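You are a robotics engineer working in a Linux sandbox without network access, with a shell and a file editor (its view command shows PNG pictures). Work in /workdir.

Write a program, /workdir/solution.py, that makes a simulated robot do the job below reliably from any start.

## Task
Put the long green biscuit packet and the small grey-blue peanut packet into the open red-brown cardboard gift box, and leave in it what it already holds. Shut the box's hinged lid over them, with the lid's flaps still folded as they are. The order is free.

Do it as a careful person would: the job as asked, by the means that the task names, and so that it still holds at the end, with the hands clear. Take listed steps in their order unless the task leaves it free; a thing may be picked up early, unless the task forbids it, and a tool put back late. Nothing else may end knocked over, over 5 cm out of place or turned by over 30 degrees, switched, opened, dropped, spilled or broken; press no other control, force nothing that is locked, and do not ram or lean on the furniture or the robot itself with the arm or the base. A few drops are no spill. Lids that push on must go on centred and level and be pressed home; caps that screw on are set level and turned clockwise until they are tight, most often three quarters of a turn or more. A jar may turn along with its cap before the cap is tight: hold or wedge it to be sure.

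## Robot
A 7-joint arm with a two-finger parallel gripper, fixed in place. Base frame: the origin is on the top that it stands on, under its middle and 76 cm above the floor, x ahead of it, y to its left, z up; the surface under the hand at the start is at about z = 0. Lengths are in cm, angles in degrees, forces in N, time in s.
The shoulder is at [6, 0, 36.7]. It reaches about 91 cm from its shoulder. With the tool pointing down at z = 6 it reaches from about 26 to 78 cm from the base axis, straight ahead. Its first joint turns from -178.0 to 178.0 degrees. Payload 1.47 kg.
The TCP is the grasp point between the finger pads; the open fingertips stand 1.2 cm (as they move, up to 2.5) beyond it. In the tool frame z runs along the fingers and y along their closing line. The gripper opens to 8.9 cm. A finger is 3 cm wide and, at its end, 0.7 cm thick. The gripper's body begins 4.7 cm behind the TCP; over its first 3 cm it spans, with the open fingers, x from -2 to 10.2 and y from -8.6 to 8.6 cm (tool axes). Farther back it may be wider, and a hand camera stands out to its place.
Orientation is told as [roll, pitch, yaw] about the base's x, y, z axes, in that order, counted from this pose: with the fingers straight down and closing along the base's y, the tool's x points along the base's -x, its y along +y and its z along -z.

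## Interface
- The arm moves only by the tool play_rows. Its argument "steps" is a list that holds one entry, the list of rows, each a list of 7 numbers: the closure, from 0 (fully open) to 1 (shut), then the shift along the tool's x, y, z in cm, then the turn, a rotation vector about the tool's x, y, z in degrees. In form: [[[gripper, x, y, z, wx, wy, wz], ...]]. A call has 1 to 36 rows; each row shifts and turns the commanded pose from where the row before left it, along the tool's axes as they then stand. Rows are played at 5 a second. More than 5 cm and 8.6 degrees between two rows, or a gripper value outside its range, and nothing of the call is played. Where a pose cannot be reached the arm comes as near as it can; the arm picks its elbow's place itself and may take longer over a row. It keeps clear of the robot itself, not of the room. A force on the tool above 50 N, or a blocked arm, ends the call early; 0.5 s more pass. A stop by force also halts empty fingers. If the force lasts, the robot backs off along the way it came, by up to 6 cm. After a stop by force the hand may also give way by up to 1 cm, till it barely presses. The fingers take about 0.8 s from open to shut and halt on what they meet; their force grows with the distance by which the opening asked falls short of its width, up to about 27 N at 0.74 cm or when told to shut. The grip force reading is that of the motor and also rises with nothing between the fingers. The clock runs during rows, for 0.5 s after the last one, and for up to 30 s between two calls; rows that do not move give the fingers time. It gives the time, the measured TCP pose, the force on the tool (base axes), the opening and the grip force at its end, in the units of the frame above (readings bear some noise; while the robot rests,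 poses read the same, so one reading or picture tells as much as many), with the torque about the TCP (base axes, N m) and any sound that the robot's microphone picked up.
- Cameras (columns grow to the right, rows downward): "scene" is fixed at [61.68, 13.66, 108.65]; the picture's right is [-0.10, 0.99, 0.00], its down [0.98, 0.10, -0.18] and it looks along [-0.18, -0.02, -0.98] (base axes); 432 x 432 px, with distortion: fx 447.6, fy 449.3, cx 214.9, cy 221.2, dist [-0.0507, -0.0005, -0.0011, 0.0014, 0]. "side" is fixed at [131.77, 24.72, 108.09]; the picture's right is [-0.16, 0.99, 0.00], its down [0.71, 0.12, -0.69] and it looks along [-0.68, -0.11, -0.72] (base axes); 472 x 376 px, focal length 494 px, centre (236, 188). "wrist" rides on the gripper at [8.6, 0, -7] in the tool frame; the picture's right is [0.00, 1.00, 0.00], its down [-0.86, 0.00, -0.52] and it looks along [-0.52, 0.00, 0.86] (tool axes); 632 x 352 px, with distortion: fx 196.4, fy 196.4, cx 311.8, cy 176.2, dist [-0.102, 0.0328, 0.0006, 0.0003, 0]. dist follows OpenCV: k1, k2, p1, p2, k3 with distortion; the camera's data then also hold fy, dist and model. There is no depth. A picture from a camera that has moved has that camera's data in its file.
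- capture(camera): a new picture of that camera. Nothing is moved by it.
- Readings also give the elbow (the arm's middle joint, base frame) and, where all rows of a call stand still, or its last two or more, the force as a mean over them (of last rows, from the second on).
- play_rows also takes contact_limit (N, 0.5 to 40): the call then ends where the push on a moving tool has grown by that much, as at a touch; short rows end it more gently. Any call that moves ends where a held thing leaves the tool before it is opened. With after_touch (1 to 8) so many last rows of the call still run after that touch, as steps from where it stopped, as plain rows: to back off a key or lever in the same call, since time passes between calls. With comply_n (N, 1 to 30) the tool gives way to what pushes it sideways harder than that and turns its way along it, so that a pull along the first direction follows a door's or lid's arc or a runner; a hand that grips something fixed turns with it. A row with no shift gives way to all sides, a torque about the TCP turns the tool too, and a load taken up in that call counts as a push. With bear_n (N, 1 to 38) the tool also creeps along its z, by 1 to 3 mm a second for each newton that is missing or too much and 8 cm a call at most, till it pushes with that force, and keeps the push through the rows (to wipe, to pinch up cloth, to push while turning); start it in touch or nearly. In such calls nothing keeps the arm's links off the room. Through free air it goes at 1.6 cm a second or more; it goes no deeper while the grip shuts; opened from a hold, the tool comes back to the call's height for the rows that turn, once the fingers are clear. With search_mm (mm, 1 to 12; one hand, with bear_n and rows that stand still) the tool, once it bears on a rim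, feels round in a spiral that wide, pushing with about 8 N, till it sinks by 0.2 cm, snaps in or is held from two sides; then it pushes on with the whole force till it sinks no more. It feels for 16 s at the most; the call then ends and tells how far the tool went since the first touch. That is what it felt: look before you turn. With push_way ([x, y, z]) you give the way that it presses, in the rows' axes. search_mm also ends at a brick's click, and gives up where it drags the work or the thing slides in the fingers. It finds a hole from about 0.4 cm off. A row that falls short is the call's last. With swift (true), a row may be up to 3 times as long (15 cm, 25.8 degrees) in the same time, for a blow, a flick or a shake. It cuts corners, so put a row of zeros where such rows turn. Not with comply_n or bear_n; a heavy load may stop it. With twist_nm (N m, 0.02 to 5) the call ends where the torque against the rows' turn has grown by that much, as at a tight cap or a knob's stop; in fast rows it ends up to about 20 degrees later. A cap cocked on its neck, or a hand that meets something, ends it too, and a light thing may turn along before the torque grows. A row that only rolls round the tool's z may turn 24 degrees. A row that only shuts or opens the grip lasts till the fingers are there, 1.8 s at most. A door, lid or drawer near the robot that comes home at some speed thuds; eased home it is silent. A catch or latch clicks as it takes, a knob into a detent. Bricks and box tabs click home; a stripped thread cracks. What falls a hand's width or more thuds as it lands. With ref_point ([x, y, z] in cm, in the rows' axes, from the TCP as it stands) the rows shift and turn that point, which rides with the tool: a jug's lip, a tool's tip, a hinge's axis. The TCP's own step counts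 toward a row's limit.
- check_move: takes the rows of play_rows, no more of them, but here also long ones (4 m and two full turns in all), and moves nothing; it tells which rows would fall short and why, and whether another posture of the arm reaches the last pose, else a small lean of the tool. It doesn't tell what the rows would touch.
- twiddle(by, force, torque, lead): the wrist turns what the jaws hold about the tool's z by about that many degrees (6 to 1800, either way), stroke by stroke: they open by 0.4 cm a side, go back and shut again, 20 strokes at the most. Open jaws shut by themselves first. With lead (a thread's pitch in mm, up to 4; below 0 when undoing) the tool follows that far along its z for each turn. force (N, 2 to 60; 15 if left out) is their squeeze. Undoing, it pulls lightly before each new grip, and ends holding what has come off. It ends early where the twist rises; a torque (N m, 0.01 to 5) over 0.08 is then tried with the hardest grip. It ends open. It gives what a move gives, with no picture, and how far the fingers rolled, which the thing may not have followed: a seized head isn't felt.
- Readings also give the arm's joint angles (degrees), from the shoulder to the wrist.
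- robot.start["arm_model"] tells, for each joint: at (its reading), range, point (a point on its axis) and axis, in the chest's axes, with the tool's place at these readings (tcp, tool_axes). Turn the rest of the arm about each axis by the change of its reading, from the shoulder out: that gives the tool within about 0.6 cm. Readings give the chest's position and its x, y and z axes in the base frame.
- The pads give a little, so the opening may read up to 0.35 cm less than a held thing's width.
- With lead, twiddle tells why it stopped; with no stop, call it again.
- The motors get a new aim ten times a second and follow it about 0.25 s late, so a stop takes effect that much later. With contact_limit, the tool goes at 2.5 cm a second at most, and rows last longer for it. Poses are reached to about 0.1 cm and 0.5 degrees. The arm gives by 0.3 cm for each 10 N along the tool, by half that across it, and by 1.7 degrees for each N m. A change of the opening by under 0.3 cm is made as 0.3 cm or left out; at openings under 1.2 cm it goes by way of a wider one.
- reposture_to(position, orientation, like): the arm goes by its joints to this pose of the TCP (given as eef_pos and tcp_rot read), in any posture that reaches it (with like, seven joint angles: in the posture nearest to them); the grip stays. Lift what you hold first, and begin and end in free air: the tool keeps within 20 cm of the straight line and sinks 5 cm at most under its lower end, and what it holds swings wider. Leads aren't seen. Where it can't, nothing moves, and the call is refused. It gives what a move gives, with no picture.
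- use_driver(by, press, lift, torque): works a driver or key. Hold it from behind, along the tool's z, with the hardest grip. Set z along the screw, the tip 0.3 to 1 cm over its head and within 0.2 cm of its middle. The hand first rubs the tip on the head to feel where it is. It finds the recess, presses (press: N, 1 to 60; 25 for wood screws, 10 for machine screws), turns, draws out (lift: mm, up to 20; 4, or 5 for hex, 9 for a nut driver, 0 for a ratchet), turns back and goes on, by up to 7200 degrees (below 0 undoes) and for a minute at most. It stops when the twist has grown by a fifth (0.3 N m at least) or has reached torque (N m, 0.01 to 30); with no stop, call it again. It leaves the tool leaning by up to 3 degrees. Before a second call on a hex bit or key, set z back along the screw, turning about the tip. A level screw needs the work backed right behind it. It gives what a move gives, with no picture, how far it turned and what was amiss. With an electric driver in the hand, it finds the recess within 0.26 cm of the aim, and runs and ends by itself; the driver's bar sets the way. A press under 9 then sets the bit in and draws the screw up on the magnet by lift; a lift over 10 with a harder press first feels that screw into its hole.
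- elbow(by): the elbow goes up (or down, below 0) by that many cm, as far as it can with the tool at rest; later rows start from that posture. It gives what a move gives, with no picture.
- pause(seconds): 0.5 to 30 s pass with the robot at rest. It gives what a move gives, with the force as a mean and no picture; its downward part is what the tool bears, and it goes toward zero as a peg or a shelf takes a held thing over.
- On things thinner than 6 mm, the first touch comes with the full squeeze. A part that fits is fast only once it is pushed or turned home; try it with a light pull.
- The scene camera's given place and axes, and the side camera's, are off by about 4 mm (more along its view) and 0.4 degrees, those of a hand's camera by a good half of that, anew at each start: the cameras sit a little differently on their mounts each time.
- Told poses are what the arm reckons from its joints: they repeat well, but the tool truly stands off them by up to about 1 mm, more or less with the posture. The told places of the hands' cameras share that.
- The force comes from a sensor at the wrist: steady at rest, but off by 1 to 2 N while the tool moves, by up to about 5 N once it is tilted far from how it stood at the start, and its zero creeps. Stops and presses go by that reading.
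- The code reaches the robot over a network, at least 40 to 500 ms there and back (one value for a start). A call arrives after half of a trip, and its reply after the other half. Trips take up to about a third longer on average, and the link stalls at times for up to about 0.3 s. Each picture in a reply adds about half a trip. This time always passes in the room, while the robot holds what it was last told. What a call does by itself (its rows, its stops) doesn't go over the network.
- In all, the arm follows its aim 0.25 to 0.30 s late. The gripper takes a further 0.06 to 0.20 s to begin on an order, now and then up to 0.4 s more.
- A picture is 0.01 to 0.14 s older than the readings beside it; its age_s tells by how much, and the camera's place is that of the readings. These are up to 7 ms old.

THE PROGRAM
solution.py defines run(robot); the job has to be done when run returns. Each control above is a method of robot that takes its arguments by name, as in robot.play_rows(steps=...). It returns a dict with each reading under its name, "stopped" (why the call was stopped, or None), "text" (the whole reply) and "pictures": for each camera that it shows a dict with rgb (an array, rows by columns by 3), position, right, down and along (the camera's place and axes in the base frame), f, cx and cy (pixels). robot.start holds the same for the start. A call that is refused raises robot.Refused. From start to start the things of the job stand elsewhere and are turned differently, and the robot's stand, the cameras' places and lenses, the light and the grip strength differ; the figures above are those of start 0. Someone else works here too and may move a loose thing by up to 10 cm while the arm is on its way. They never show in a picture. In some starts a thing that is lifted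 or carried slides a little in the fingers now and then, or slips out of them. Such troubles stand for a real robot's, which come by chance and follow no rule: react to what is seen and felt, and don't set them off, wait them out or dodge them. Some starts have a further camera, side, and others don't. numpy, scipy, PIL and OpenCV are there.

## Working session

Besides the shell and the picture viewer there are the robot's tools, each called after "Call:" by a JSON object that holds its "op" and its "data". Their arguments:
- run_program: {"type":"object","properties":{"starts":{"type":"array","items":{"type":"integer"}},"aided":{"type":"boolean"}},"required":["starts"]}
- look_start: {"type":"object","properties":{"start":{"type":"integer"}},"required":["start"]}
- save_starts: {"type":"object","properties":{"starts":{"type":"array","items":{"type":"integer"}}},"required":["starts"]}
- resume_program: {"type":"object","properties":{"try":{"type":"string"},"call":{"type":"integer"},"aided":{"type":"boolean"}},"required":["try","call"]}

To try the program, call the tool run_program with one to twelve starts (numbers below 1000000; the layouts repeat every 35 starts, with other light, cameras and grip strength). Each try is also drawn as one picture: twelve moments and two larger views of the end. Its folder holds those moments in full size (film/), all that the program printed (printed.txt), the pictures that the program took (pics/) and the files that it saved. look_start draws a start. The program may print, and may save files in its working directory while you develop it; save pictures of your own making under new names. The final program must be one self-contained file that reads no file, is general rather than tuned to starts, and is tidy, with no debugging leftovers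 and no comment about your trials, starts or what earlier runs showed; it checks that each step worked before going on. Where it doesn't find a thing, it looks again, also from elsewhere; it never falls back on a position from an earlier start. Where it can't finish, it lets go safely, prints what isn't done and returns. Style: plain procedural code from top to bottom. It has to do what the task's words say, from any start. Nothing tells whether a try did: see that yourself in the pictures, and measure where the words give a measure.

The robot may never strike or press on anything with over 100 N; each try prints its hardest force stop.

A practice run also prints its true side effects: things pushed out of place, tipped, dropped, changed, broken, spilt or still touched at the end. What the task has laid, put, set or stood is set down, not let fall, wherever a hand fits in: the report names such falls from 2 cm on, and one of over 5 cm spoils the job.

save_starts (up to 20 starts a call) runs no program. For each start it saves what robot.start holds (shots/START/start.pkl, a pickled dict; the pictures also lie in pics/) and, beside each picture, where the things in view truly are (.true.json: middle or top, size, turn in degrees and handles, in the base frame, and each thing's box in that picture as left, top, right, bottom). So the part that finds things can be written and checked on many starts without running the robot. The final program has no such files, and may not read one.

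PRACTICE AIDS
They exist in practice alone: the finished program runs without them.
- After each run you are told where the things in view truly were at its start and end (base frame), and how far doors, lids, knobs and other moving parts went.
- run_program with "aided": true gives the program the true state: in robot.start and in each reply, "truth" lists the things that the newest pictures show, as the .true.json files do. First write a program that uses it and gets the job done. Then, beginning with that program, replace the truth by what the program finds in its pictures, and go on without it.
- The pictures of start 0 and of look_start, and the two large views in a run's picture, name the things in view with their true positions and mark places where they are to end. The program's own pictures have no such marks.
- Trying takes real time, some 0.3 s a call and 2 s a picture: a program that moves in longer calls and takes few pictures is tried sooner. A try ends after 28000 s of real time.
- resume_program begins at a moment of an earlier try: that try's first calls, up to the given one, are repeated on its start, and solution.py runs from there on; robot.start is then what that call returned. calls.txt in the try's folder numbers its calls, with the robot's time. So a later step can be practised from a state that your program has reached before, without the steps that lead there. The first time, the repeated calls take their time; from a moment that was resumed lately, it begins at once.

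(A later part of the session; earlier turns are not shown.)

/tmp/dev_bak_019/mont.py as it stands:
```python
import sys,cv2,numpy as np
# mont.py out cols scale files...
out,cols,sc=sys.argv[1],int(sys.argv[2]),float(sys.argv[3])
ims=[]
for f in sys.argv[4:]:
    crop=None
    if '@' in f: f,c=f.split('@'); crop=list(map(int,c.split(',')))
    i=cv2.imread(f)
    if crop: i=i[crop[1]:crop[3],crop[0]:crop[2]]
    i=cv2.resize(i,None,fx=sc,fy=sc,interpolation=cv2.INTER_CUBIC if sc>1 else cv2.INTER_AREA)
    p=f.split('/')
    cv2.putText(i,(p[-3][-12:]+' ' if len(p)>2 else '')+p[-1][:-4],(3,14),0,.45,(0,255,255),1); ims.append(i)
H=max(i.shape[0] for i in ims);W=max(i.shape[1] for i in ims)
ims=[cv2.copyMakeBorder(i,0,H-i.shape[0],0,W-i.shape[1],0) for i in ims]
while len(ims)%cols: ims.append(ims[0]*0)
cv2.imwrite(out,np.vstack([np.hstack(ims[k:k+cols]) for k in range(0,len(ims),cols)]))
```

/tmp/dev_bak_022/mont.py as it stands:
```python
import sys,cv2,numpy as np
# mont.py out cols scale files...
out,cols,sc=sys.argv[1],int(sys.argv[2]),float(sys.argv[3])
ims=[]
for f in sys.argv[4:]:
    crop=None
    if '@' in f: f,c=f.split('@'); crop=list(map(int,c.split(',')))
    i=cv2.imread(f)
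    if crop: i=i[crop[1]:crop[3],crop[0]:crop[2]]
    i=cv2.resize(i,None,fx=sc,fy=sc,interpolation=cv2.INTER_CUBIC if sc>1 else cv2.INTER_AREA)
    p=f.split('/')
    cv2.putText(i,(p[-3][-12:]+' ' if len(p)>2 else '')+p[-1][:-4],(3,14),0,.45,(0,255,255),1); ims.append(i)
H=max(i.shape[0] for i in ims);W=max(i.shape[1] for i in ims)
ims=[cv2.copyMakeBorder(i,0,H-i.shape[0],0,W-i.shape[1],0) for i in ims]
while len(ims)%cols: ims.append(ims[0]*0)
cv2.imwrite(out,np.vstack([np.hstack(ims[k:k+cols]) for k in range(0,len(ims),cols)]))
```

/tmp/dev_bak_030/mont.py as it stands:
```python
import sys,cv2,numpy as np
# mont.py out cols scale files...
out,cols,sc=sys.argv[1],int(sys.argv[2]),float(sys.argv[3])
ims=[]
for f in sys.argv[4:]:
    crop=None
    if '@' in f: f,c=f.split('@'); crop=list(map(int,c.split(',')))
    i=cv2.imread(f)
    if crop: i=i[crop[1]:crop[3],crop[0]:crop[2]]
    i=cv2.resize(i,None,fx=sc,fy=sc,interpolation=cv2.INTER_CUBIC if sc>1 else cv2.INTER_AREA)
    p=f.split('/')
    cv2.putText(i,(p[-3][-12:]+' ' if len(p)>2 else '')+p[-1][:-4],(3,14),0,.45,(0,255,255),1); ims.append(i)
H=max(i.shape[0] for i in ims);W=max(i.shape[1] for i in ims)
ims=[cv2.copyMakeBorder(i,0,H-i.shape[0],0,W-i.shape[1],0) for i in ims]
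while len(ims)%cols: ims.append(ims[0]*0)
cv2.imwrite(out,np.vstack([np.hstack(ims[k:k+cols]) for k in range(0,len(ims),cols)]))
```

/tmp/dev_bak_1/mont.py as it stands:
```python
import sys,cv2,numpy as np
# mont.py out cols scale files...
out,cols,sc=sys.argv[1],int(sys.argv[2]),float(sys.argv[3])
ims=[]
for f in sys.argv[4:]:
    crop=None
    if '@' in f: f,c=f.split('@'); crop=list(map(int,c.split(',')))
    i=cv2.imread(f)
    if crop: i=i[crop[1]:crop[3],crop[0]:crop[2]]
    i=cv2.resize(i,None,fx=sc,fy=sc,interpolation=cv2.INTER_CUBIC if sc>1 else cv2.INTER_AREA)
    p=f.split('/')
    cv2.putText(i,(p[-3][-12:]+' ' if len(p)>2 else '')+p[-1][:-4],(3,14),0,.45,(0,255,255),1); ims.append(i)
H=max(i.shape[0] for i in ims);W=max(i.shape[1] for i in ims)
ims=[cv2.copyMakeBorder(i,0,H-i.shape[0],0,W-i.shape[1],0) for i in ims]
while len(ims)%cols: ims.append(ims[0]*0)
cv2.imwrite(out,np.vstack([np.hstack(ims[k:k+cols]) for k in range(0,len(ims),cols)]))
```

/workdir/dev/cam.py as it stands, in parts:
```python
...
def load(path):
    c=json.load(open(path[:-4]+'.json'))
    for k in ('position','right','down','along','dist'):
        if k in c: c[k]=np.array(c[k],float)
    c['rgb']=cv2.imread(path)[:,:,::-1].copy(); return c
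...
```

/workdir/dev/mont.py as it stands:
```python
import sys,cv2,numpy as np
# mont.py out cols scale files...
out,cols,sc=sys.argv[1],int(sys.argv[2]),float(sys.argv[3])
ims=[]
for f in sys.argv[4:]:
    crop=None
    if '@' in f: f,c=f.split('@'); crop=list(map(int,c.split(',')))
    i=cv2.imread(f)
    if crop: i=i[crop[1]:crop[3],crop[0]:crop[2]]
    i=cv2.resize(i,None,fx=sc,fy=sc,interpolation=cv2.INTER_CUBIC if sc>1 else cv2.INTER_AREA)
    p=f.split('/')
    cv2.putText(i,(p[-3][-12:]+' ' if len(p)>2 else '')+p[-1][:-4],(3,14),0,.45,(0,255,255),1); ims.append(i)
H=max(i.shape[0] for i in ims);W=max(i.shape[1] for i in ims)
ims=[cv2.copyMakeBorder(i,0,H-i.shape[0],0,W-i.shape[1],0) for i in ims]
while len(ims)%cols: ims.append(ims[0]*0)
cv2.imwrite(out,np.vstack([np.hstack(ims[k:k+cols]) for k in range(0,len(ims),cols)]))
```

View /tmp/m.png

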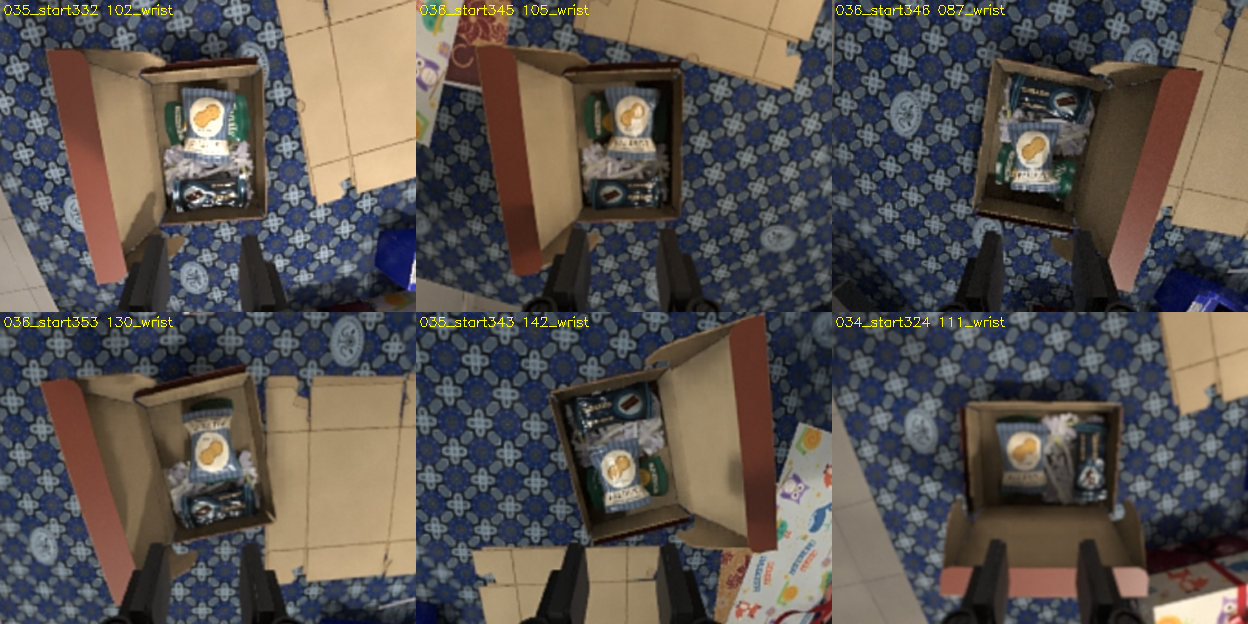

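```bash
cd /workdir; cat dev/p4_job.py
```

```text
# ---------------------------------------------------------------- moving and looking

def measured_pose(reply):
    return np.array(reply["eef_pos"], float), turn("xyz", reply["tcp_rot"]) @ TOOL_DOWN


def rows_through(job, poses, step, gaps=None):
    """Rows that take the commanded pose through the poses, each at its opening, and one that stands still."""
    (position, rotation), rows = job["pose"], []
    for (goal, goal_rotation), gap in zip(poses, itertools.repeat(job["gap"]) if gaps is None else gaps):
        closure, shift = float(np.clip(1.0 - gap / FULL_GAP, 0, 1)), goal - position
        twist = Rotation.from_matrix(rotation.T @ goal_rotation).as_rotvec(degrees=True)
        count = int(max(np.linalg.norm(shift) / step, np.linalg.norm(twist) / (2.0 * step))) + 1
        for _ in range(count):
            rows.append([closure, *(shift @ rotation / count).tolist(), *(twist / count).tolist()])
            rotation = rotation @ Rotation.from_rotvec(twist / count, degrees=True).as_matrix()
        position = goal
    return rows + [[closure] + [0.0] * 6]


def arrived(job, reply, pose):
    """Notes where the arm is after a call and tells whether it came to the pose."""
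    position, rotation = measured_pose(reply)
    there = (not reply["stopped"] and np.linalg.norm(position - pose[0]) < 1.2
             and Rotation.from_matrix(rotation.T @ pose[1]).magnitude() < np.radians(4.0))
    job.update(reply=reply, pose=pose if there else (position, rotation))
    return there


def move(job, poses, step=4.0, gaps=None, **limits):
    """Takes the tool along straight lines through the poses, gently while it holds a packet;
    tells whether it got to the last."""
    rows = rows_through(job, poses, step if job["held"] is None else min(step, CARRY_STEP), gaps)
    if gaps is not None:
        job["gap"] = gaps[-1]
    for first in range(0, len(rows), 36):
        reply = job["robot"].play_rows(steps=[rows[first:first + 36]], **limits)
        if reply["stopped"]:
            break
    return arrived(job, reply, poses[-1])


def in_reach(job, poses):
    rows = rows_through(job, poses, 30.0)[:-1]
    return "would fall short" not in job["robot"].check_move(steps=[rows])


def set_gap(job, gap):
    move(job, [job["pose"]], gaps=[gap])


def rise(job):
    position, rotation = job["pose"]
    return position[2] > CRUISE - 1.0 or move(job, [(at_cruise(position), rotation)])


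def joints_for(job, pose):
    return inverse(job["arm"], pose[0][None], pose[1][None])[0][0]


def reposture(job, pose):
    orientation = Rotation.from_matrix(pose[1] @ TOOL_DOWN).as_euler("xyz", degrees=True)
    try:
        reply = job["robot"].reposture_to(position=pose[0].tolist(), orientation=orientation.tolist(),
                                          like=joints_for(job, pose).tolist())
    except job["robot"].Refused:
        return False
    return arrived(job, reply, pose)


def swing_to(job, pose):
    """Goes by the joints, from cruising height, to a pose at cruising height, with the elbow up.
    Where the arm finds no such way, it goes in a straight line: from here, or else from a roomier place."""
    rise(job)
    if job["pose"][0][2] < CRUISE - 3.0:
        return False
    if reposture(job, pose):
        return True
    if not in_reach(job, [pose]):
        reposture(job, (at_cruise(ahead(bearing_of(pose[0]), 42.0)), pose[1]))
    return in_reach(job, [pose]) and move(job, [pose])


def carry_to(job, pose, then):
    """Carries a held packet to a pose from which the pose then is in reach: in a straight line,
    bent round the robot's column where it must be, or else by the joints."""
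    rise(job)
    shares = np.linspace(0, 1, 9)[1:-1, None]
    joints = np.array(job["reply"]["joint angles"])
    rotations = forward(job["arm"], joints + shares * (joints_for(job, pose) - joints))[1]
    spokes = [position[:2] - job["arm"]["point"][0, :2] for position in (job["pose"][0], pose[0])]
    line = spokes[0] + shares * (spokes[1] - spokes[0])
    least = np.interp(shares, [0, 0.25, 0.75, 1], [np.hypot(*spokes[0]), 28.0, 28.0, np.hypot(*spokes[1])]).clip(0, 28)
    line = unit(line) * np.maximum(np.linalg.norm(line, axis=1, keepdims=True), least) + job["arm"]["point"][0, :2]
    path = [(np.r_[point, CRUISE], rotation) for point, rotation in zip(line, rotations)] + [pose]
    return move(job, path) if in_reach(job, path + [then]) else swing_to(job, pose)


def look(job, camera="wrist", hide_held=True):
    picture, reply = job["robot"].capture(camera=camera)["pictures"][camera], job["reply"]
    position, rotation = measured_pose(reply)
    centres, radii = hand_balls(reply["finger_gap"])
    if hide_held and job["held"] is not None:
        centres = np.vstack([centres, 0.8 * job["held"] + 0.2 * job["held"][MIDDLE]])
        radii = np.r_[radii, np.full(len(PACKET_GRID), 1.7)]
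    links, link_radii = link_balls(job["arm"], np.array([reply["joint angles"]]))
    view = make_view(picture, np.vstack([centres @ rotation.T + position, links[0]]),
                     np.r_[radii + 0.15, link_radii], camera == "wrist")
    return corrected(view, job["mount"]) if camera == "wrist" else view


def look_around(job):
    return [look(job, camera) for camera in job["cameras"]]


def look_closely(job, target, heading, spread, slant=0.0):
    """Two views of a target from side by side; what stands up around it is noted as in the way."""
    position, rotation = plan_look(job, target, heading, spread, slant)
    swing_to(job, (position, rotation))
    views = [look(job)]
    if job["held"] is None and move(job, [(position + STEREO_BASE * rotation[:, 1] * [1, 1, 0], rotation)]):
        views.append(look(job))
        job["raised"].append((views[0]["eye"], raised_points(*views)))
    return views


def update_room(job):
    """Adds the newly seen raised points to the things in the way, but none that may belong to the box or the robot."""
    for eye, points in job["raised"]:
        sights = eye + (points - eye) * (np.arange(0.0, 22.0)[:, None, None] - eye[2]) / (points[:, 2:] - eye[2])
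        apart = distance_at(job["card"], to_frame(job["box"], sights)).min(0) > 2.0
        apart &= beside_box(job["box"], points, 2.5) & (points[:, 2] > 3.5) & (stand_distance(points) > 2.5)
        job["things"] = np.vstack([job["things"], points[apart]])
    job.update(raised=[], room=room_field(job["things"]))


def lookouts(job):
    """Yields views from all cameras: from where the arm is, then from three other places."""
    yield look_around(job)
    for bearing in (0.0, 50.0, -50.0):
        swing_to(job, plan_look(job, ahead(bearing, 45.0), bearing, 30.0))
        yield look_around(job)


# ---------------------------------------------------------------- where things are

def set_box(job, box):
    change = np.full(4, np.inf) if job["box"] is None else np.abs(wrap(box - job["box"]))
    if change[3] > 1.0:
        job["card"] = box_field(box[3])
    job.update(box=box, confirmed=(change < [0.6, 0.6, 3.0, 1.0]).all())


def inspect_box(job, guess):
    """Looks at a guessed box from two sides; returns the views if the box is there."""
    views = []
    for side in (-110.0, 110.0):
        views += look_closely(job, np.r_[guess[:2], 7.0], bearing_of(guess) + side, 30.0, 30.0)
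    if not job["mount"].any():
        job["mount"] = mount_error(views, guess)
        views = [corrected(view, job["mount"]) for view in views]
    box, fit = fit_open_box(views, guess)
    if fit < 0.55:
        job["raised"] = []
        return None
    set_box(job, box)
    update_room(job)
    return views


def locate_box(job):
    """Finds and measures the box; returns the views taken on the way, or None."""
    for overview in lookouts(job):
        for guess, fit in find_boxes(overview, LID_OPEN if job["box"] is None else job["box"][3])[:1]:
            views = inspect_box(job, guess) if fit > 0.25 else None
            if views:
                return overview + views[::2]
    return None


def box_moved(job):
    """Whether the hand's camera shows that the box is not where it was measured.
    A place that has just been measured twice in a row is not doubted again."""
    if job.pop("confirmed", False):
        return False
    view = look(job)
    (score,), (total,) = card_agreement(card_sights([view], job["box"], 0.35), job["box"][None])
    if total < 25.0:
        return False
    box, fit = fit_box([view], job["box"])
    best = fit * max(total, 120.0)
    far = np.linalg.norm(box[:2] - job["box"][:2]) > 1.1 or abs(box[2] - job["box"][2]) > 7.0
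    return (far and best - score > 0.2 * total) or best < 0.1 * total


def locate_packet(job, name, earlier):
    """Finds a packet outside the box and measures it; returns (x, y, yaw, z) and the new views, or None twice."""
    for overview, side in zip(lookouts(job), (0.0, 90.0, -90.0, 0.0)):
        for guess, likeness in find_packets(overview + earlier, name)[:2]:
            if likeness < 0.35:
                continue
            views = look_closely(job, np.r_[guess[:2], PACKET_FACE], bearing_of(guess) + side, 60.0)
            update_room(job)
            fits = [(*fit_packet([view], name, guess, 14.0, [PACKET_FACE]), view) for view in views]
            packet, likeness, view = max(fits, key=lambda fit: fit[1])
            if likeness > 0.62 and beside_box(job["box"], packet[:3], 0.0) and right_colour(view, name, packet):
                return packet, overview + views
        earlier = []
    return None, None


def lies_at(job, name, packet):
    """Whether the hand's camera shows a packet still where it was measured.
    A place that has been measured twice in a row is not doubted again."""
    if job["doubted"] is not None and np.linalg.norm(job["doubted"] - packet[:2]) < 0.8:
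        return True
    seen, likeness = fit_packet([look(job)], name, packet, 3.0, [packet[3]], yaws=packet[2] + np.arange(-20, 21, 10))
    there = likeness > 0.42 and np.linalg.norm(seen[:2] - packet[:2]) < 1.2 and abs(wrap(seen[2] - packet[2])) < 13.0
    job["doubted"] = None if there else packet[:2]
    return there


def note_packed(job, name, points):
    """Notes that a packet lies in the box, given the grid of its points in the box's frame."""
    job["packed"].pop(name, None)
    across = points[12] - points[2]
    face = PACKET_FACE + np.percentile(support_height(job, points), 60)
    job["packed"][name] = np.r_[points[MIDDLE, :2], np.degrees(np.arctan2(across[1], across[0])), face]


def seen_in_box(job, name):
    """Whether the packet is seen from above to lie inside the box, flat or sloping down from what the box holds.
    If it is not, the hand turns aside and looks once more."""
    for side in (0.0, 70.0):
        heading = np.degrees(np.arctan2(job["pose"][1][1, 0], job["pose"][1][0, 0]))
        heading += np.copysign(side, job["reply"]["joint angles"][6])
        swing_to(job, plan_look(job, np.r_[job["box"][:2], 3.0], heading, 60.0))
        view = in_frame(look(job), job["box"][:3] * [1, 1, 0], turn("z", job["box"][2]))
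        for slope in (turn("y", 0.0), turn("y", 25.0)):
            packet, likeness = fit_packet([in_frame(view, 0.0, slope)], name, [0, 0], 6.0, [1.3, 2.3, 3.3, 4.3], -0.7)
            if likeness > 0.55:
                note_packed(job, name, (outline(name, packet) + packet[3] * UP) @ slope.T)
                return True
    return False


def measure_lid(job):
    """The box with the angle at which its lid now stands, as seen from two sides, and how well that fits."""
    views = []
    for side in (-110.0, 110.0):
        swing_to(job, plan_look(job, np.r_[job["box"][:2], 7.0], bearing_of(job["box"]) + side, 30.0, 30.0))
        views.append(look(job))
    return fit_lid(views, job["box"], np.arange(0.0, 125.0, 4.0))


# ---------------------------------------------------------------- the steps of the job

def hand_view(job):
    """A view of the hand's camera in the tool's frame."""
    return in_frame(look(job, hide_held=False), *measured_pose(job["reply"]))


def still_held(job, most_slide, least_match):
    """Whether the packet is seen in the fingers, slid by no more than that; notes how it lies in them."""
    view = hand_view(job)
    held, match = follow_held(job["last view"], view, job["held"])
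    if match < least_match or np.linalg.norm(held[MIDDLE] - job["held"][MIDDLE]) > most_slide:
        return False
    job.update({"held": held, "last view": view})
    return True


def let_go(job, name):
    set_gap(job, PACKETS[name]["size"][0] + RELEASE)
    job["held"] = None


def lower_to(job, pose):
    """Feels its way down to a pose; returns how far above it the tool is to stay, or None if a thing is in the way."""
    if move(job, [pose], 0.35, contact_limit=3.0):
        return 0.0
    short = job["pose"][0] - pose[0]
    return short[2] + 0.1 if np.linalg.norm(short) < 0.9 else None


def close_on(job, name, packet, rotation):
    """Lowers the open fingers beside a packet and closes them with their tips skimming what it lies on."""
    gaps = np.linspace(PACKETS[name]["size"][0] + APPROACH, PACKETS[name]["hold"], 10)
    positions = [astride(packet, rotation[None], gap)[0] for gap in gaps]
    short = lower_to(job, (positions[0], rotation))
    return short is not None and move(job, [(position + short * UP, rotation) for position in positions], gaps=gaps)


def drag_clear(job, name, packet, views, awkward):
    """Draws a packet that is hard to grasp to a freer place; tells whether that was tried."""
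    path, cost, afterwards = plan_drag(job, name, packet, views)
    if cost > min(2.0 + awkward, STRAIN_LIMIT) or afterwards > 0.8 * awkward or not swing_to(job, path[0]):
        return False
    if move(job, path[1:2], gaps=[0.0]) and lies_at(job, name, packet) and move(job, path[2:3], 1.5):
        short = lower_to(job, path[3])
        if short is not None and move(job, [(path[4][0] + short * UP, path[4][1])], 0.5, contact_limit=6.0):
            move(job, path[5:], 2.0)
            return True
    move(job, path[2::-1], 2.0)
    return True


def pick_up(job, name, packet, values):
    """Grasps a packet and lifts it to cruising height; returns the poses by which it came up, or None."""
    (rotation,), (position,), (way,) = grasp_poses(name, packet, values)
    path = [(position + share * way, rotation) for share in (0.0, 0.2, 0.33, 1.0)]
    if not swing_to(job, path[3]):
        return None
    if np.linalg.norm(packet[:2] - job["box"][:2]) < 32.0 and box_moved(job):
        locate_box(job)
        return None
    there = move(job, path[1:2], gaps=[PACKETS[name]["size"][0] + APPROACH])
    if there and lies_at(job, name, packet) and close_on(job, name, packet, rotation):
        job["last view"] = hand_view(job)
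        job["held"] = held_points(name, packet, values, rotation[None], job["pose"][0][None])[0]
        if move(job, path[2:3], 1.5) and still_held(job, 1.35, 0.6):
            move(job, path[3:])
            return path
        put_back(job, name, path[:2])
    job["failed"].append(path[0])
    move(job, path[1:])
    return None


def put_back(job, name, path):
    move(job, path[:0:-1])
    move(job, path[:1], 0.5, contact_limit=4.0)
    let_go(job, name)


def lower_into_box(job, name, values):
    """Lowers the held packet to its place in two stages, looking at it in between; tells whether it got there."""
    values, cost = adjust_place(job, name, values)
    (position,), (rotation,) = place_poses(job, job["held"][None], values[None])
    if cost > STRAIN_LIMIT or not move(job, [(at_cruise(position), rotation), (position + 4.0 * UP, rotation)]):
        return False
    if not still_held(job, 2.0, 0.6):
        return False
    values, cost = adjust_place(job, name, values)
    (position,), (rotation,) = place_poses(job, job["held"][None], values[None])
    if cost > STRAIN_LIMIT:
        return False
    move(job, [(position + 3.5 * UP, rotation), (position, rotation)], 0.5, contact_limit=4.0)
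    return job["pose"][0][2] < position[2] + 1.0


def lay_in_box(job, name):
    """Lays the held packet in the box and lets go of it; tells whether it did."""
    for _ in range(5):
        values, cost = plan_place(job, name)
        if cost > STRAIN_LIMIT:
            return False
        (position,), (rotation,) = place_poses(job, job["held"][None], values[None])
        there = carry_to(job, (at_cruise(position), rotation), (position, rotation))
        if not still_held(job, 3.0, 0.42):
            return False
        if box_moved(job):
            if not locate_box(job):
                return False
        elif there and lower_into_box(job, name, values):
            note_packed(job, name, to_frame(job["box"], job["held"] @ job["pose"][1].T + job["pose"][0]))
            let_go(job, name)
            clear = (job["pose"][0] + CLEAR_OF_PACKET * UP, job["pose"][1])
            move(job, [clear, clear], 1.2, gaps=[job["gap"], PACKETS[name]["hold"]])
            return True
    return False


def pack(job, name, earlier):
    """Puts one packet into the box; tells whether it is seen there, or was let go there and is seen nowhere else."""
    for attempt in range(8):
        packet, views = locate_packet(job, name, earlier if attempt == 0 else [])
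        if packet is None:
            if name in job["packed"]:
                print(f"The {name} was let go inside the box; it is not clearly seen there, nor anywhere else.")
            elif seen_in_box(job, name):
                print(f"The {name} lies in the box without having been set down there; it may have fallen in.")
            return name in job["packed"]
        job["packed"].pop(name, None)
        values, cost = plan_transfer(job, name, packet)
        awkward = grasp_strain(job, name, packet, values[None, :4])[0]
        if awkward > 1.2 + 0.5 * attempt and drag_clear(job, name, packet, views, awkward):
            continue
        if cost > STRAIN_LIMIT:
            return False
        path = pick_up(job, name, packet, values[None, :4])
        if path is None:
            continue
        if not lay_in_box(job, name):
            carry_to(job, path[-1], path[0])
            put_back(job, name, path)
            move(job, path[1:])
        elif seen_in_box(job, name):
            return True
    return False


def shut_lid(job):
    """Pushes the lid shut from behind with the shut fingers; tells whether it is seen to be shut."""
    for _ in range(3):
        values, cost = plan_lid(job)
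        if cost > STRAIN_LIMIT:
            return False

        def pose(lid, clear=0.0):
            (position,), (rotation,), _ = lid_poses(job, values[None], lid, clear)
            return position, rotation

        start, rotation = pose(job["box"][3], LID_CLEAR)
        job["gap"] = 0.0
        if not swing_to(job, (at_cruise(start), rotation)) or box_moved(job):
            if not locate_box(job):
                return False
            continue
        set_gap(job, 0.0)
        if move(job, [(start, rotation)], 1.5):
            arc = [pose(lid) for lid in np.linspace(job["box"][3], 0.0, 16)]
            move(job, arc + [pose(0.0, -0.25)], 1.5, contact_limit=7.0)
        pressed_home = np.linalg.norm(job["pose"][0] - pose(0.0)[0]) < 1.0
        move(job, [(job["pose"][0] + 2.0 * UP, rotation)], 1.0)
        box, fit = measure_lid(job)
        if fit < 0.55:
            if not locate_box(job):
                return False
        elif box[3] <= (8.0 if pressed_home else 0.0):
            return True
        else:
            set_box(job, np.r_[box[:3], max(box[3] + 4.0, 20.0)])
    return False


def run(robot):
    job = dict(robot=robot, arm=arm_chain(robot.start), cameras=list(robot.start["pictures"]), reply=robot.start,
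               pose=measured_pose(robot.start), gap=FULL_GAP, mount=np.zeros(6), held=None, box=None,
               raised=[], things=np.zeros((0, 3)), packed={}, failed=[], doubted=None)
    views = locate_box(job)
    if not views:
        print("Not done: the gift box was not found; nothing is packed and the lid is not shut.")
        return
    missing = [name for name in PACKETS if not pack(job, name, views)]
    if missing:
        print("Not done: the " + " and the ".join(missing) + " could not be put into the box; its lid is left open.")
    elif not shut_lid(job):
        print("Not done: both packets are in the box, but its lid is not shut.")
    else:
        print("Done: both packets are in the box and its lid is shut.")
    rise(job)
```

```bash
cd /workdir; ls runs/035_start343/pics | grep 'png' | tr '\n' ' '; echo; ls runs/036_start353/pics | grep 'png' | tr '\n' ' '; echo; ls runs/034_start322/pics | grep 'png' | tr '\n' ' '; echo; python3 - <<'E'
import json,glob
for d in ['035_start343','036_start353']:
    for f in sorted(glob.glob(f'/workdir/runs/{d}/pics/*_wrist.json')):
        j=json.load(open(f)); print(d,f[-14:-5],[round(x,1) for x in j['position']],end=' | ')
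    print()
E
```

```text
000_scene.png 000_side.png 000_wrist.png 001_scene.png 002_wrist.png 003_side.png 006_wrist.png 008_wrist.png 011_wrist.png 013_wrist.png 014_scene.png 015_wrist.png 016_side.png 019_wrist.png 021_wrist.png 025_wrist.png 032_scene.png 033_wrist.png 034_side.png 037_wrist.png 039_wrist.png 042_wrist.png 044_wrist.png 049_wrist.png 051_wrist.png 057_scene.png 058_wrist.png 059_side.png 061_wrist.png 063_wrist.png 067_wrist.png 069_wrist.png 074_wrist.png 076_wrist.png 081_wrist.png 082_wrist.png 084_wrist.png 092_wrist.png 093_scene.png 094_wrist.png 095_side.png 097_wrist.png 100_wrist.png 104_wrist.png 110_scene.png 111_wrist.png 112_side.png 114_wrist.png 116_wrist.png 120_wrist.png 123_wrist.png 125_wrist.png 132_wrist.png 133_wrist.png 135_wrist.png 142_wrist.png 144_wrist.png 152_wrist.png 154_wrist.png 
000_scene.png 000_side.png 000_wrist.png 001_scene.png 002_wrist.png 003_side.png 006_wrist.png 008_wrist.png 011_wrist.png 013_wrist.png 014_scene.png 015_wrist.png 016_side.png 019_wrist.png 021_wrist.png 024_wrist.png 026_wrist.png 030_wrist.png 033_wrist.png 038_wrist.png 039_wrist.png 042_wrist.png 050_wrist.png 051_scene.png 052_wrist.png 053_side.png 059_wrist.png 061_wrist.png 065_wrist.png 071_scene.png 072_wrist.png 073_side.png 078_wrist.png 080_wrist.png 084_wrist.png 088_wrist.png 090_wrist.png 096_scene.png 097_wrist.png 098_side.png 103_wrist.png 105_wrist.png 109_wrist.png 112_wrist.png 114_wrist.png 120_wrist.png 121_wrist.png 123_wrist.png 130_wrist.png 132_wrist.png 140_wrist.png 142_wrist.png 
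000_scene.png 000_side.png 000_wrist.png 001_scene.png 002_wrist.png 003_side.png 006_wrist.png 008_wrist.png 011_wrist.png 013_wrist.png 014_scene.png 015_wrist.png 016_side.png 019_wrist.png 021_wrist.png 025_wrist.png 028_scene.png 029_wrist.png 030_side.png 033_wrist.png 035_wrist.png 045_scene.png 046_wrist.png 047_side.png 049_wrist.png 051_wrist.png 055_wrist.png 061_scene.png 062_wrist.png 063_side.png 065_wrist.png 067_wrist.png 070_wrist.png 072_wrist.png 076_wrist.png 078_wrist.png 085_wrist.png 086_wrist.png 088_wrist.png 095_wrist.png 096_scene.png 097_wrist.png 098_side.png 100_wrist.png 102_wrist.png 105_wrist.png 107_wrist.png 110_wrist.png 112_wrist.png 118_wrist.png 119_wrist.png 121_wrist.png 128_wrist.png 130_wrist.png 138_wrist.png 140_wrist.png 
035_start343 000_wrist [24.1, -17.6, 49.8] | 035_start343 002_wrist [24.1, -17.6, 49.8] | 035_start343 006_wrist [61.1, -30.1, 34.2] | 035_start343 008_wrist [56.9, -27.1, 34.1] | 035_start343 011_wrist [68.5, -3.9, 34.2] | 035_start343 013_wrist [73.4, -3.5, 34.2] | 035_start343 015_wrist [73.4, -3.5, 34.2] | 035_start343 019_wrist [88.8, -5.2, 37.2] | 035_start343 021_wrist [88.3, -10.2, 37.2] | 035_start343 025_wrist [79.7, 10.5, 13.9] | 035_start343 033_wrist [72.7, 16.0, 30.6] | 035_start343 037_wrist [78.1, 4.4, 37.0] | 035_start343 039_wrist [78.4, -0.6, 37.0] | 035_start343 042_wrist [83.1, 5.8, 35.8] | 035_start343 044_wrist [83.4, 5.8, 15.7] | 035_start343 049_wrist [83.6, 5.8, 10.6] | 035_start343 051_wrist [83.4, 5.8, 18.8] | 035_start343 058_wrist [83.0, 5.8, 35.8] | 035_start343 061_wrist [77.7, 4.4, 37.0] | 035_start343 063_wrist [78.0, -0.6, 36.9] | 035_start343 067_wrist [65.7, 3.4, 34.5] | 035_start343 069_wrist [66.1, 3.3, 14.4] | 035_start343 074_wrist [66.3, 3.3, 9.3] | 035_start343 076_wrist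 [66.1, 3.3, 17.6] | 035_start343 081_wrist [61.6, -24.2, 34.4] | 035_start343 082_wrist [61.6, -24.2, 34.4] | 035_start343 084_wrist [61.9, -24.4, 15.0] | 035_start343 092_wrist [63.7, -18.8, 36.4] | 035_start343 094_wrist [63.7, -18.8, 36.4] | 035_start343 097_wrist [34.6, 12.5, 35.1] | 035_start343 100_wrist [37.9, 8.9, 35.1] | 035_start343 104_wrist [27.5, 19.9, 15.7] | 035_start343 111_wrist [30.9, 17.0, 32.5] | 035_start343 114_wrist [36.1, 10.2, 35.2] | 035_start343 116_wrist [38.6, 5.9, 35.1] | 035_start343 120_wrist [31.4, -1.0, 13.4] | 035_start343 123_wrist [31.0, -0.4, 8.5] | 035_start343 125_wrist [31.6, -1.3, 16.7] | 035_start343 132_wrist [66.2, -11.8, 34.0] | 035_start343 133_wrist [66.2, -11.8, 34.0] | 035_start343 135_wrist [65.8, -11.9, 15.1] | 035_start343 142_wrist [65.3, -15.9, 36.9] | 035_start343 144_wrist [86.7, -10.7, 36.9] | 035_start343 152_wrist [60.6, -29.9, 34.2] | 035_start343 154_wrist [68.2, -3.6, 34.2] | 
036_start353 000_wrist [9.9, -37.1, 42.7] | 036_start353 002_wrist [9.9, -37.1, 42.7] | 036_start353 006_wrist [22.1, -69.5, 33.9] | 036_start353 008_wrist [21.6, -64.5, 33.9] | 036_start353 011_wrist [45.6, -56.2, 33.7] | 036_start353 013_wrist [48.8, -59.9, 33.7] | 036_start353 015_wrist [48.8, -59.9, 33.8] | 036_start353 019_wrist [47.7, -51.4, 36.9] | 036_start353 021_wrist [43.8, -54.5, 36.9] | 036_start353 024_wrist [49.4, -55.4, 36.1] | 036_start353 026_wrist [49.8, -55.8, 15.9] | 036_start353 030_wrist [50.0, -56.0, 11.0] | 036_start353 033_wrist [49.8, -55.7, 19.3] | 036_start353 038_wrist [41.3, -75.4, 38.4] | 036_start353 039_wrist [41.3, -75.4, 38.4] | 036_start353 042_wrist [41.3, -75.4, 20.3] | 036_start353 050_wrist [39.6, -71.8, 37.2] | 036_start353 052_wrist [39.6, -71.9, 37.2] | 036_start353 059_wrist [29.6, -20.9, 35.1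] | 036_start353 061_wrist [27.4, -25.4, 35.2] | 036_start353 065_wrist [32.8, -12.2, 16.5] | 036_start353 072_wrist [37.0, -15.3, 33.3] | 036_start353 078_wrist [32.0, -23.1, 35.8] | 036_start353 080_wrist [28.7, -26.9, 35.7] | 036_start353 084_wrist [23.1, -21.6, 17.0] | 036_start353 088_wrist [22.8, -22.1, 12.0] | 036_start353 090_wrist [23.2, -21.5, 20.3] | 036_start353 097_wrist [24.2, -20.4, 37.0] | 036_start353 103_wrist [32.5, -23.0, 35.8] | 036_start353 105_wrist [29.2, -26.9, 35.8] | 036_start353 109_wrist [30.3, -12.3, 17.2] | 036_start353 112_wrist [30.6, -11.8, 12.1] | 036_start353 114_wrist [30.1, -12.6, 20.4] | 036_start353 120_wrist [40.4, -75.5, 38.4] | 036_start353 121_wrist [40.4, -75.5, 38.4] | 036_start353 123_wrist [40.5, -75.8, 21.2] | 036_start353 130_wrist [39.5, -72.5, 37.1] | 036_start353 132_wrist [34.9, -64.4, 35.1] | 036_start353 140_wrist [22.3, -69.4, 34.0] | 036_start353 142_wrist [45.7, -56.1, 33.7] | 
```

```bash
cd /workdir; C=@190,100,440,330; A=runs/035_start343/pics; B=runs/036_start353/pics; python3 dev/mont.py /tmp/m.png 4 1.25 $A/049_wrist.png$C $A/051_wrist.png$C $A/074_wrist.png$C $A/076_wrist.png$C $B/088_wrist.png$C $B/090_wrist.png$C $B/112_wrist.png$C $B/114_wrist.png$C
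```

```text
(no output)
```

View /tmp/m.png

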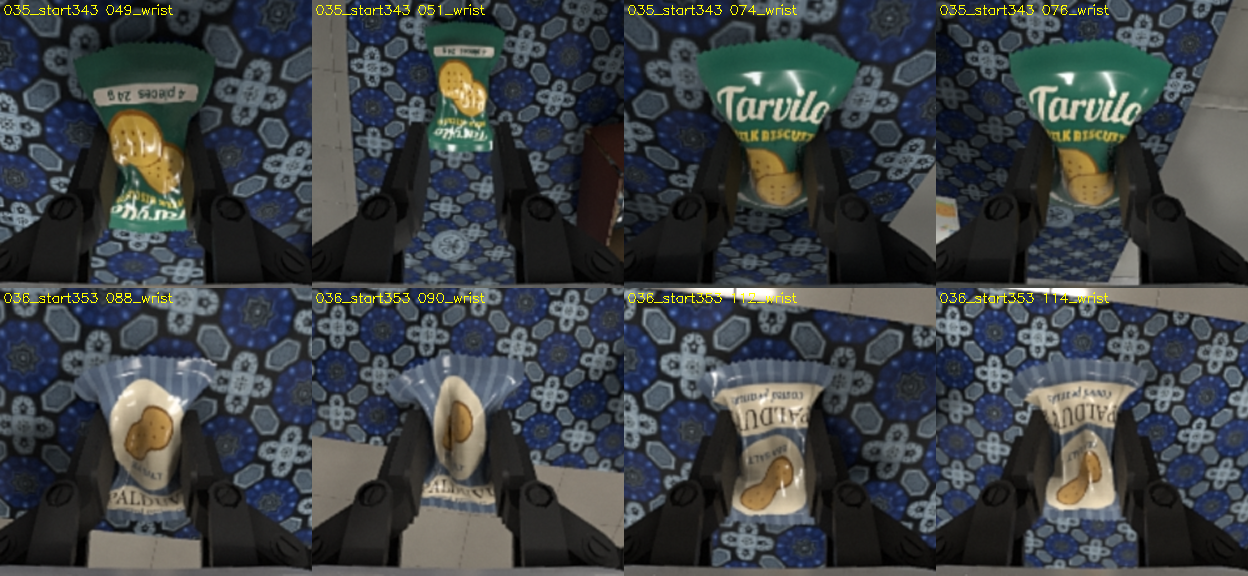

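```bash
cd /workdir; md5sum solution.py runs/036_start354/solution.py runs/034_start320/solution.py; python3 -m py_compile solution.py && echo ok; grep -nE "open\(|pickle|truth|imwrite|imread|np\.(load|save)|debug|TODO" solution.py; head -24 solution.py; grep -n "print(" solution.py; cat runs/03[456]_start*/printed.txt | sort | uniq -c
```

```text
b379d1362ef032092e28638eedf39b73  solution.py
b379d1362ef032092e28638eedf39b73  runs/036_start354/solution.py
b379d1362ef032092e28638eedf39b73  runs/034_start320/solution.py
ok
"""Packs a biscuit packet and a peanut packet into a gift box and shuts its lid.

Lengths are in cm and angles in degrees. A pose of the tool is (position, rotation matrix).
The box's frame has x along its length, y toward the hinge and z up; a box is (x, y, yaw, lid),
where lid is the angle by which the lid stands open.
"""
import itertools

import cv2
import numpy as np
from scipy import ndimage, optimize
from scipy.spatial.transform import Rotation

UP = np.array([0.0, 0.0, 1.0])
TOOL_DOWN = np.diag([-1.0, 1.0, -1.0])
CAMERA = np.array([8.6, 0.0, -7.0])
FULL_GAP, APPROACH, RELEASE, CLEAR_OF_PACKET = 8.88, 1.7, 0.6, 5.0
CRUISE, CARRY_STEP, STEREO_BASE, LID_CLEAR, STRAIN_LIMIT = 28.0, 2.0, 5.0, 1.5, 25.0
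JOINT_LOW = np.array([-165.0, -110.0, -40.0, 34.0, -105.0, -88.0, -168.0])
JOINT_HIGH = np.array([165.0, 112.0, 40.0, 172.0, 105.0, 170.0, 168.0])
# Balls that cover the arm: a joint, the way from it along its axis and along the next joint's, and the radius.
ARM_BALLS = [(2, -22, 0, 9.0), (2, -10, 0, 7.0), (3, 1, 0, 7.0), (3, -8, 0, 6.0), (3, -8, 8, 7.0), (4, -25, 0, 6.0),
             (4, -18, 0, 5.0), (4, -13, -4, 4.5), (4, -8, -7, 4.3), (4, -3, -8, 4.3), (4, 0, -7, 4.9),
             (4, 0, -2, 4.9), (4, 0, 2, 4.9), (6, -11, 0, 5.0)]
1268:                print(f"The {name} was let go inside the box; it is not clearly seen there, nor anywhere else.")
1270:                print(f"The {name} lies in the box without having been set down there; it may have fallen in.")
1331:        print("Not done: the gift box was not found; nothing is packed and the lid is not shut.")
1335:        print("Not done: the " + " and the ".join(missing) + " could not be put into the box; its lid is left open.")
1337:        print("Not done: both packets are in the box, but its lid is not shut.")
1339:        print("Done: both packets are in the box and its lid is shut.")
     35 Done: both packets are in the box and its lid is shut.
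```

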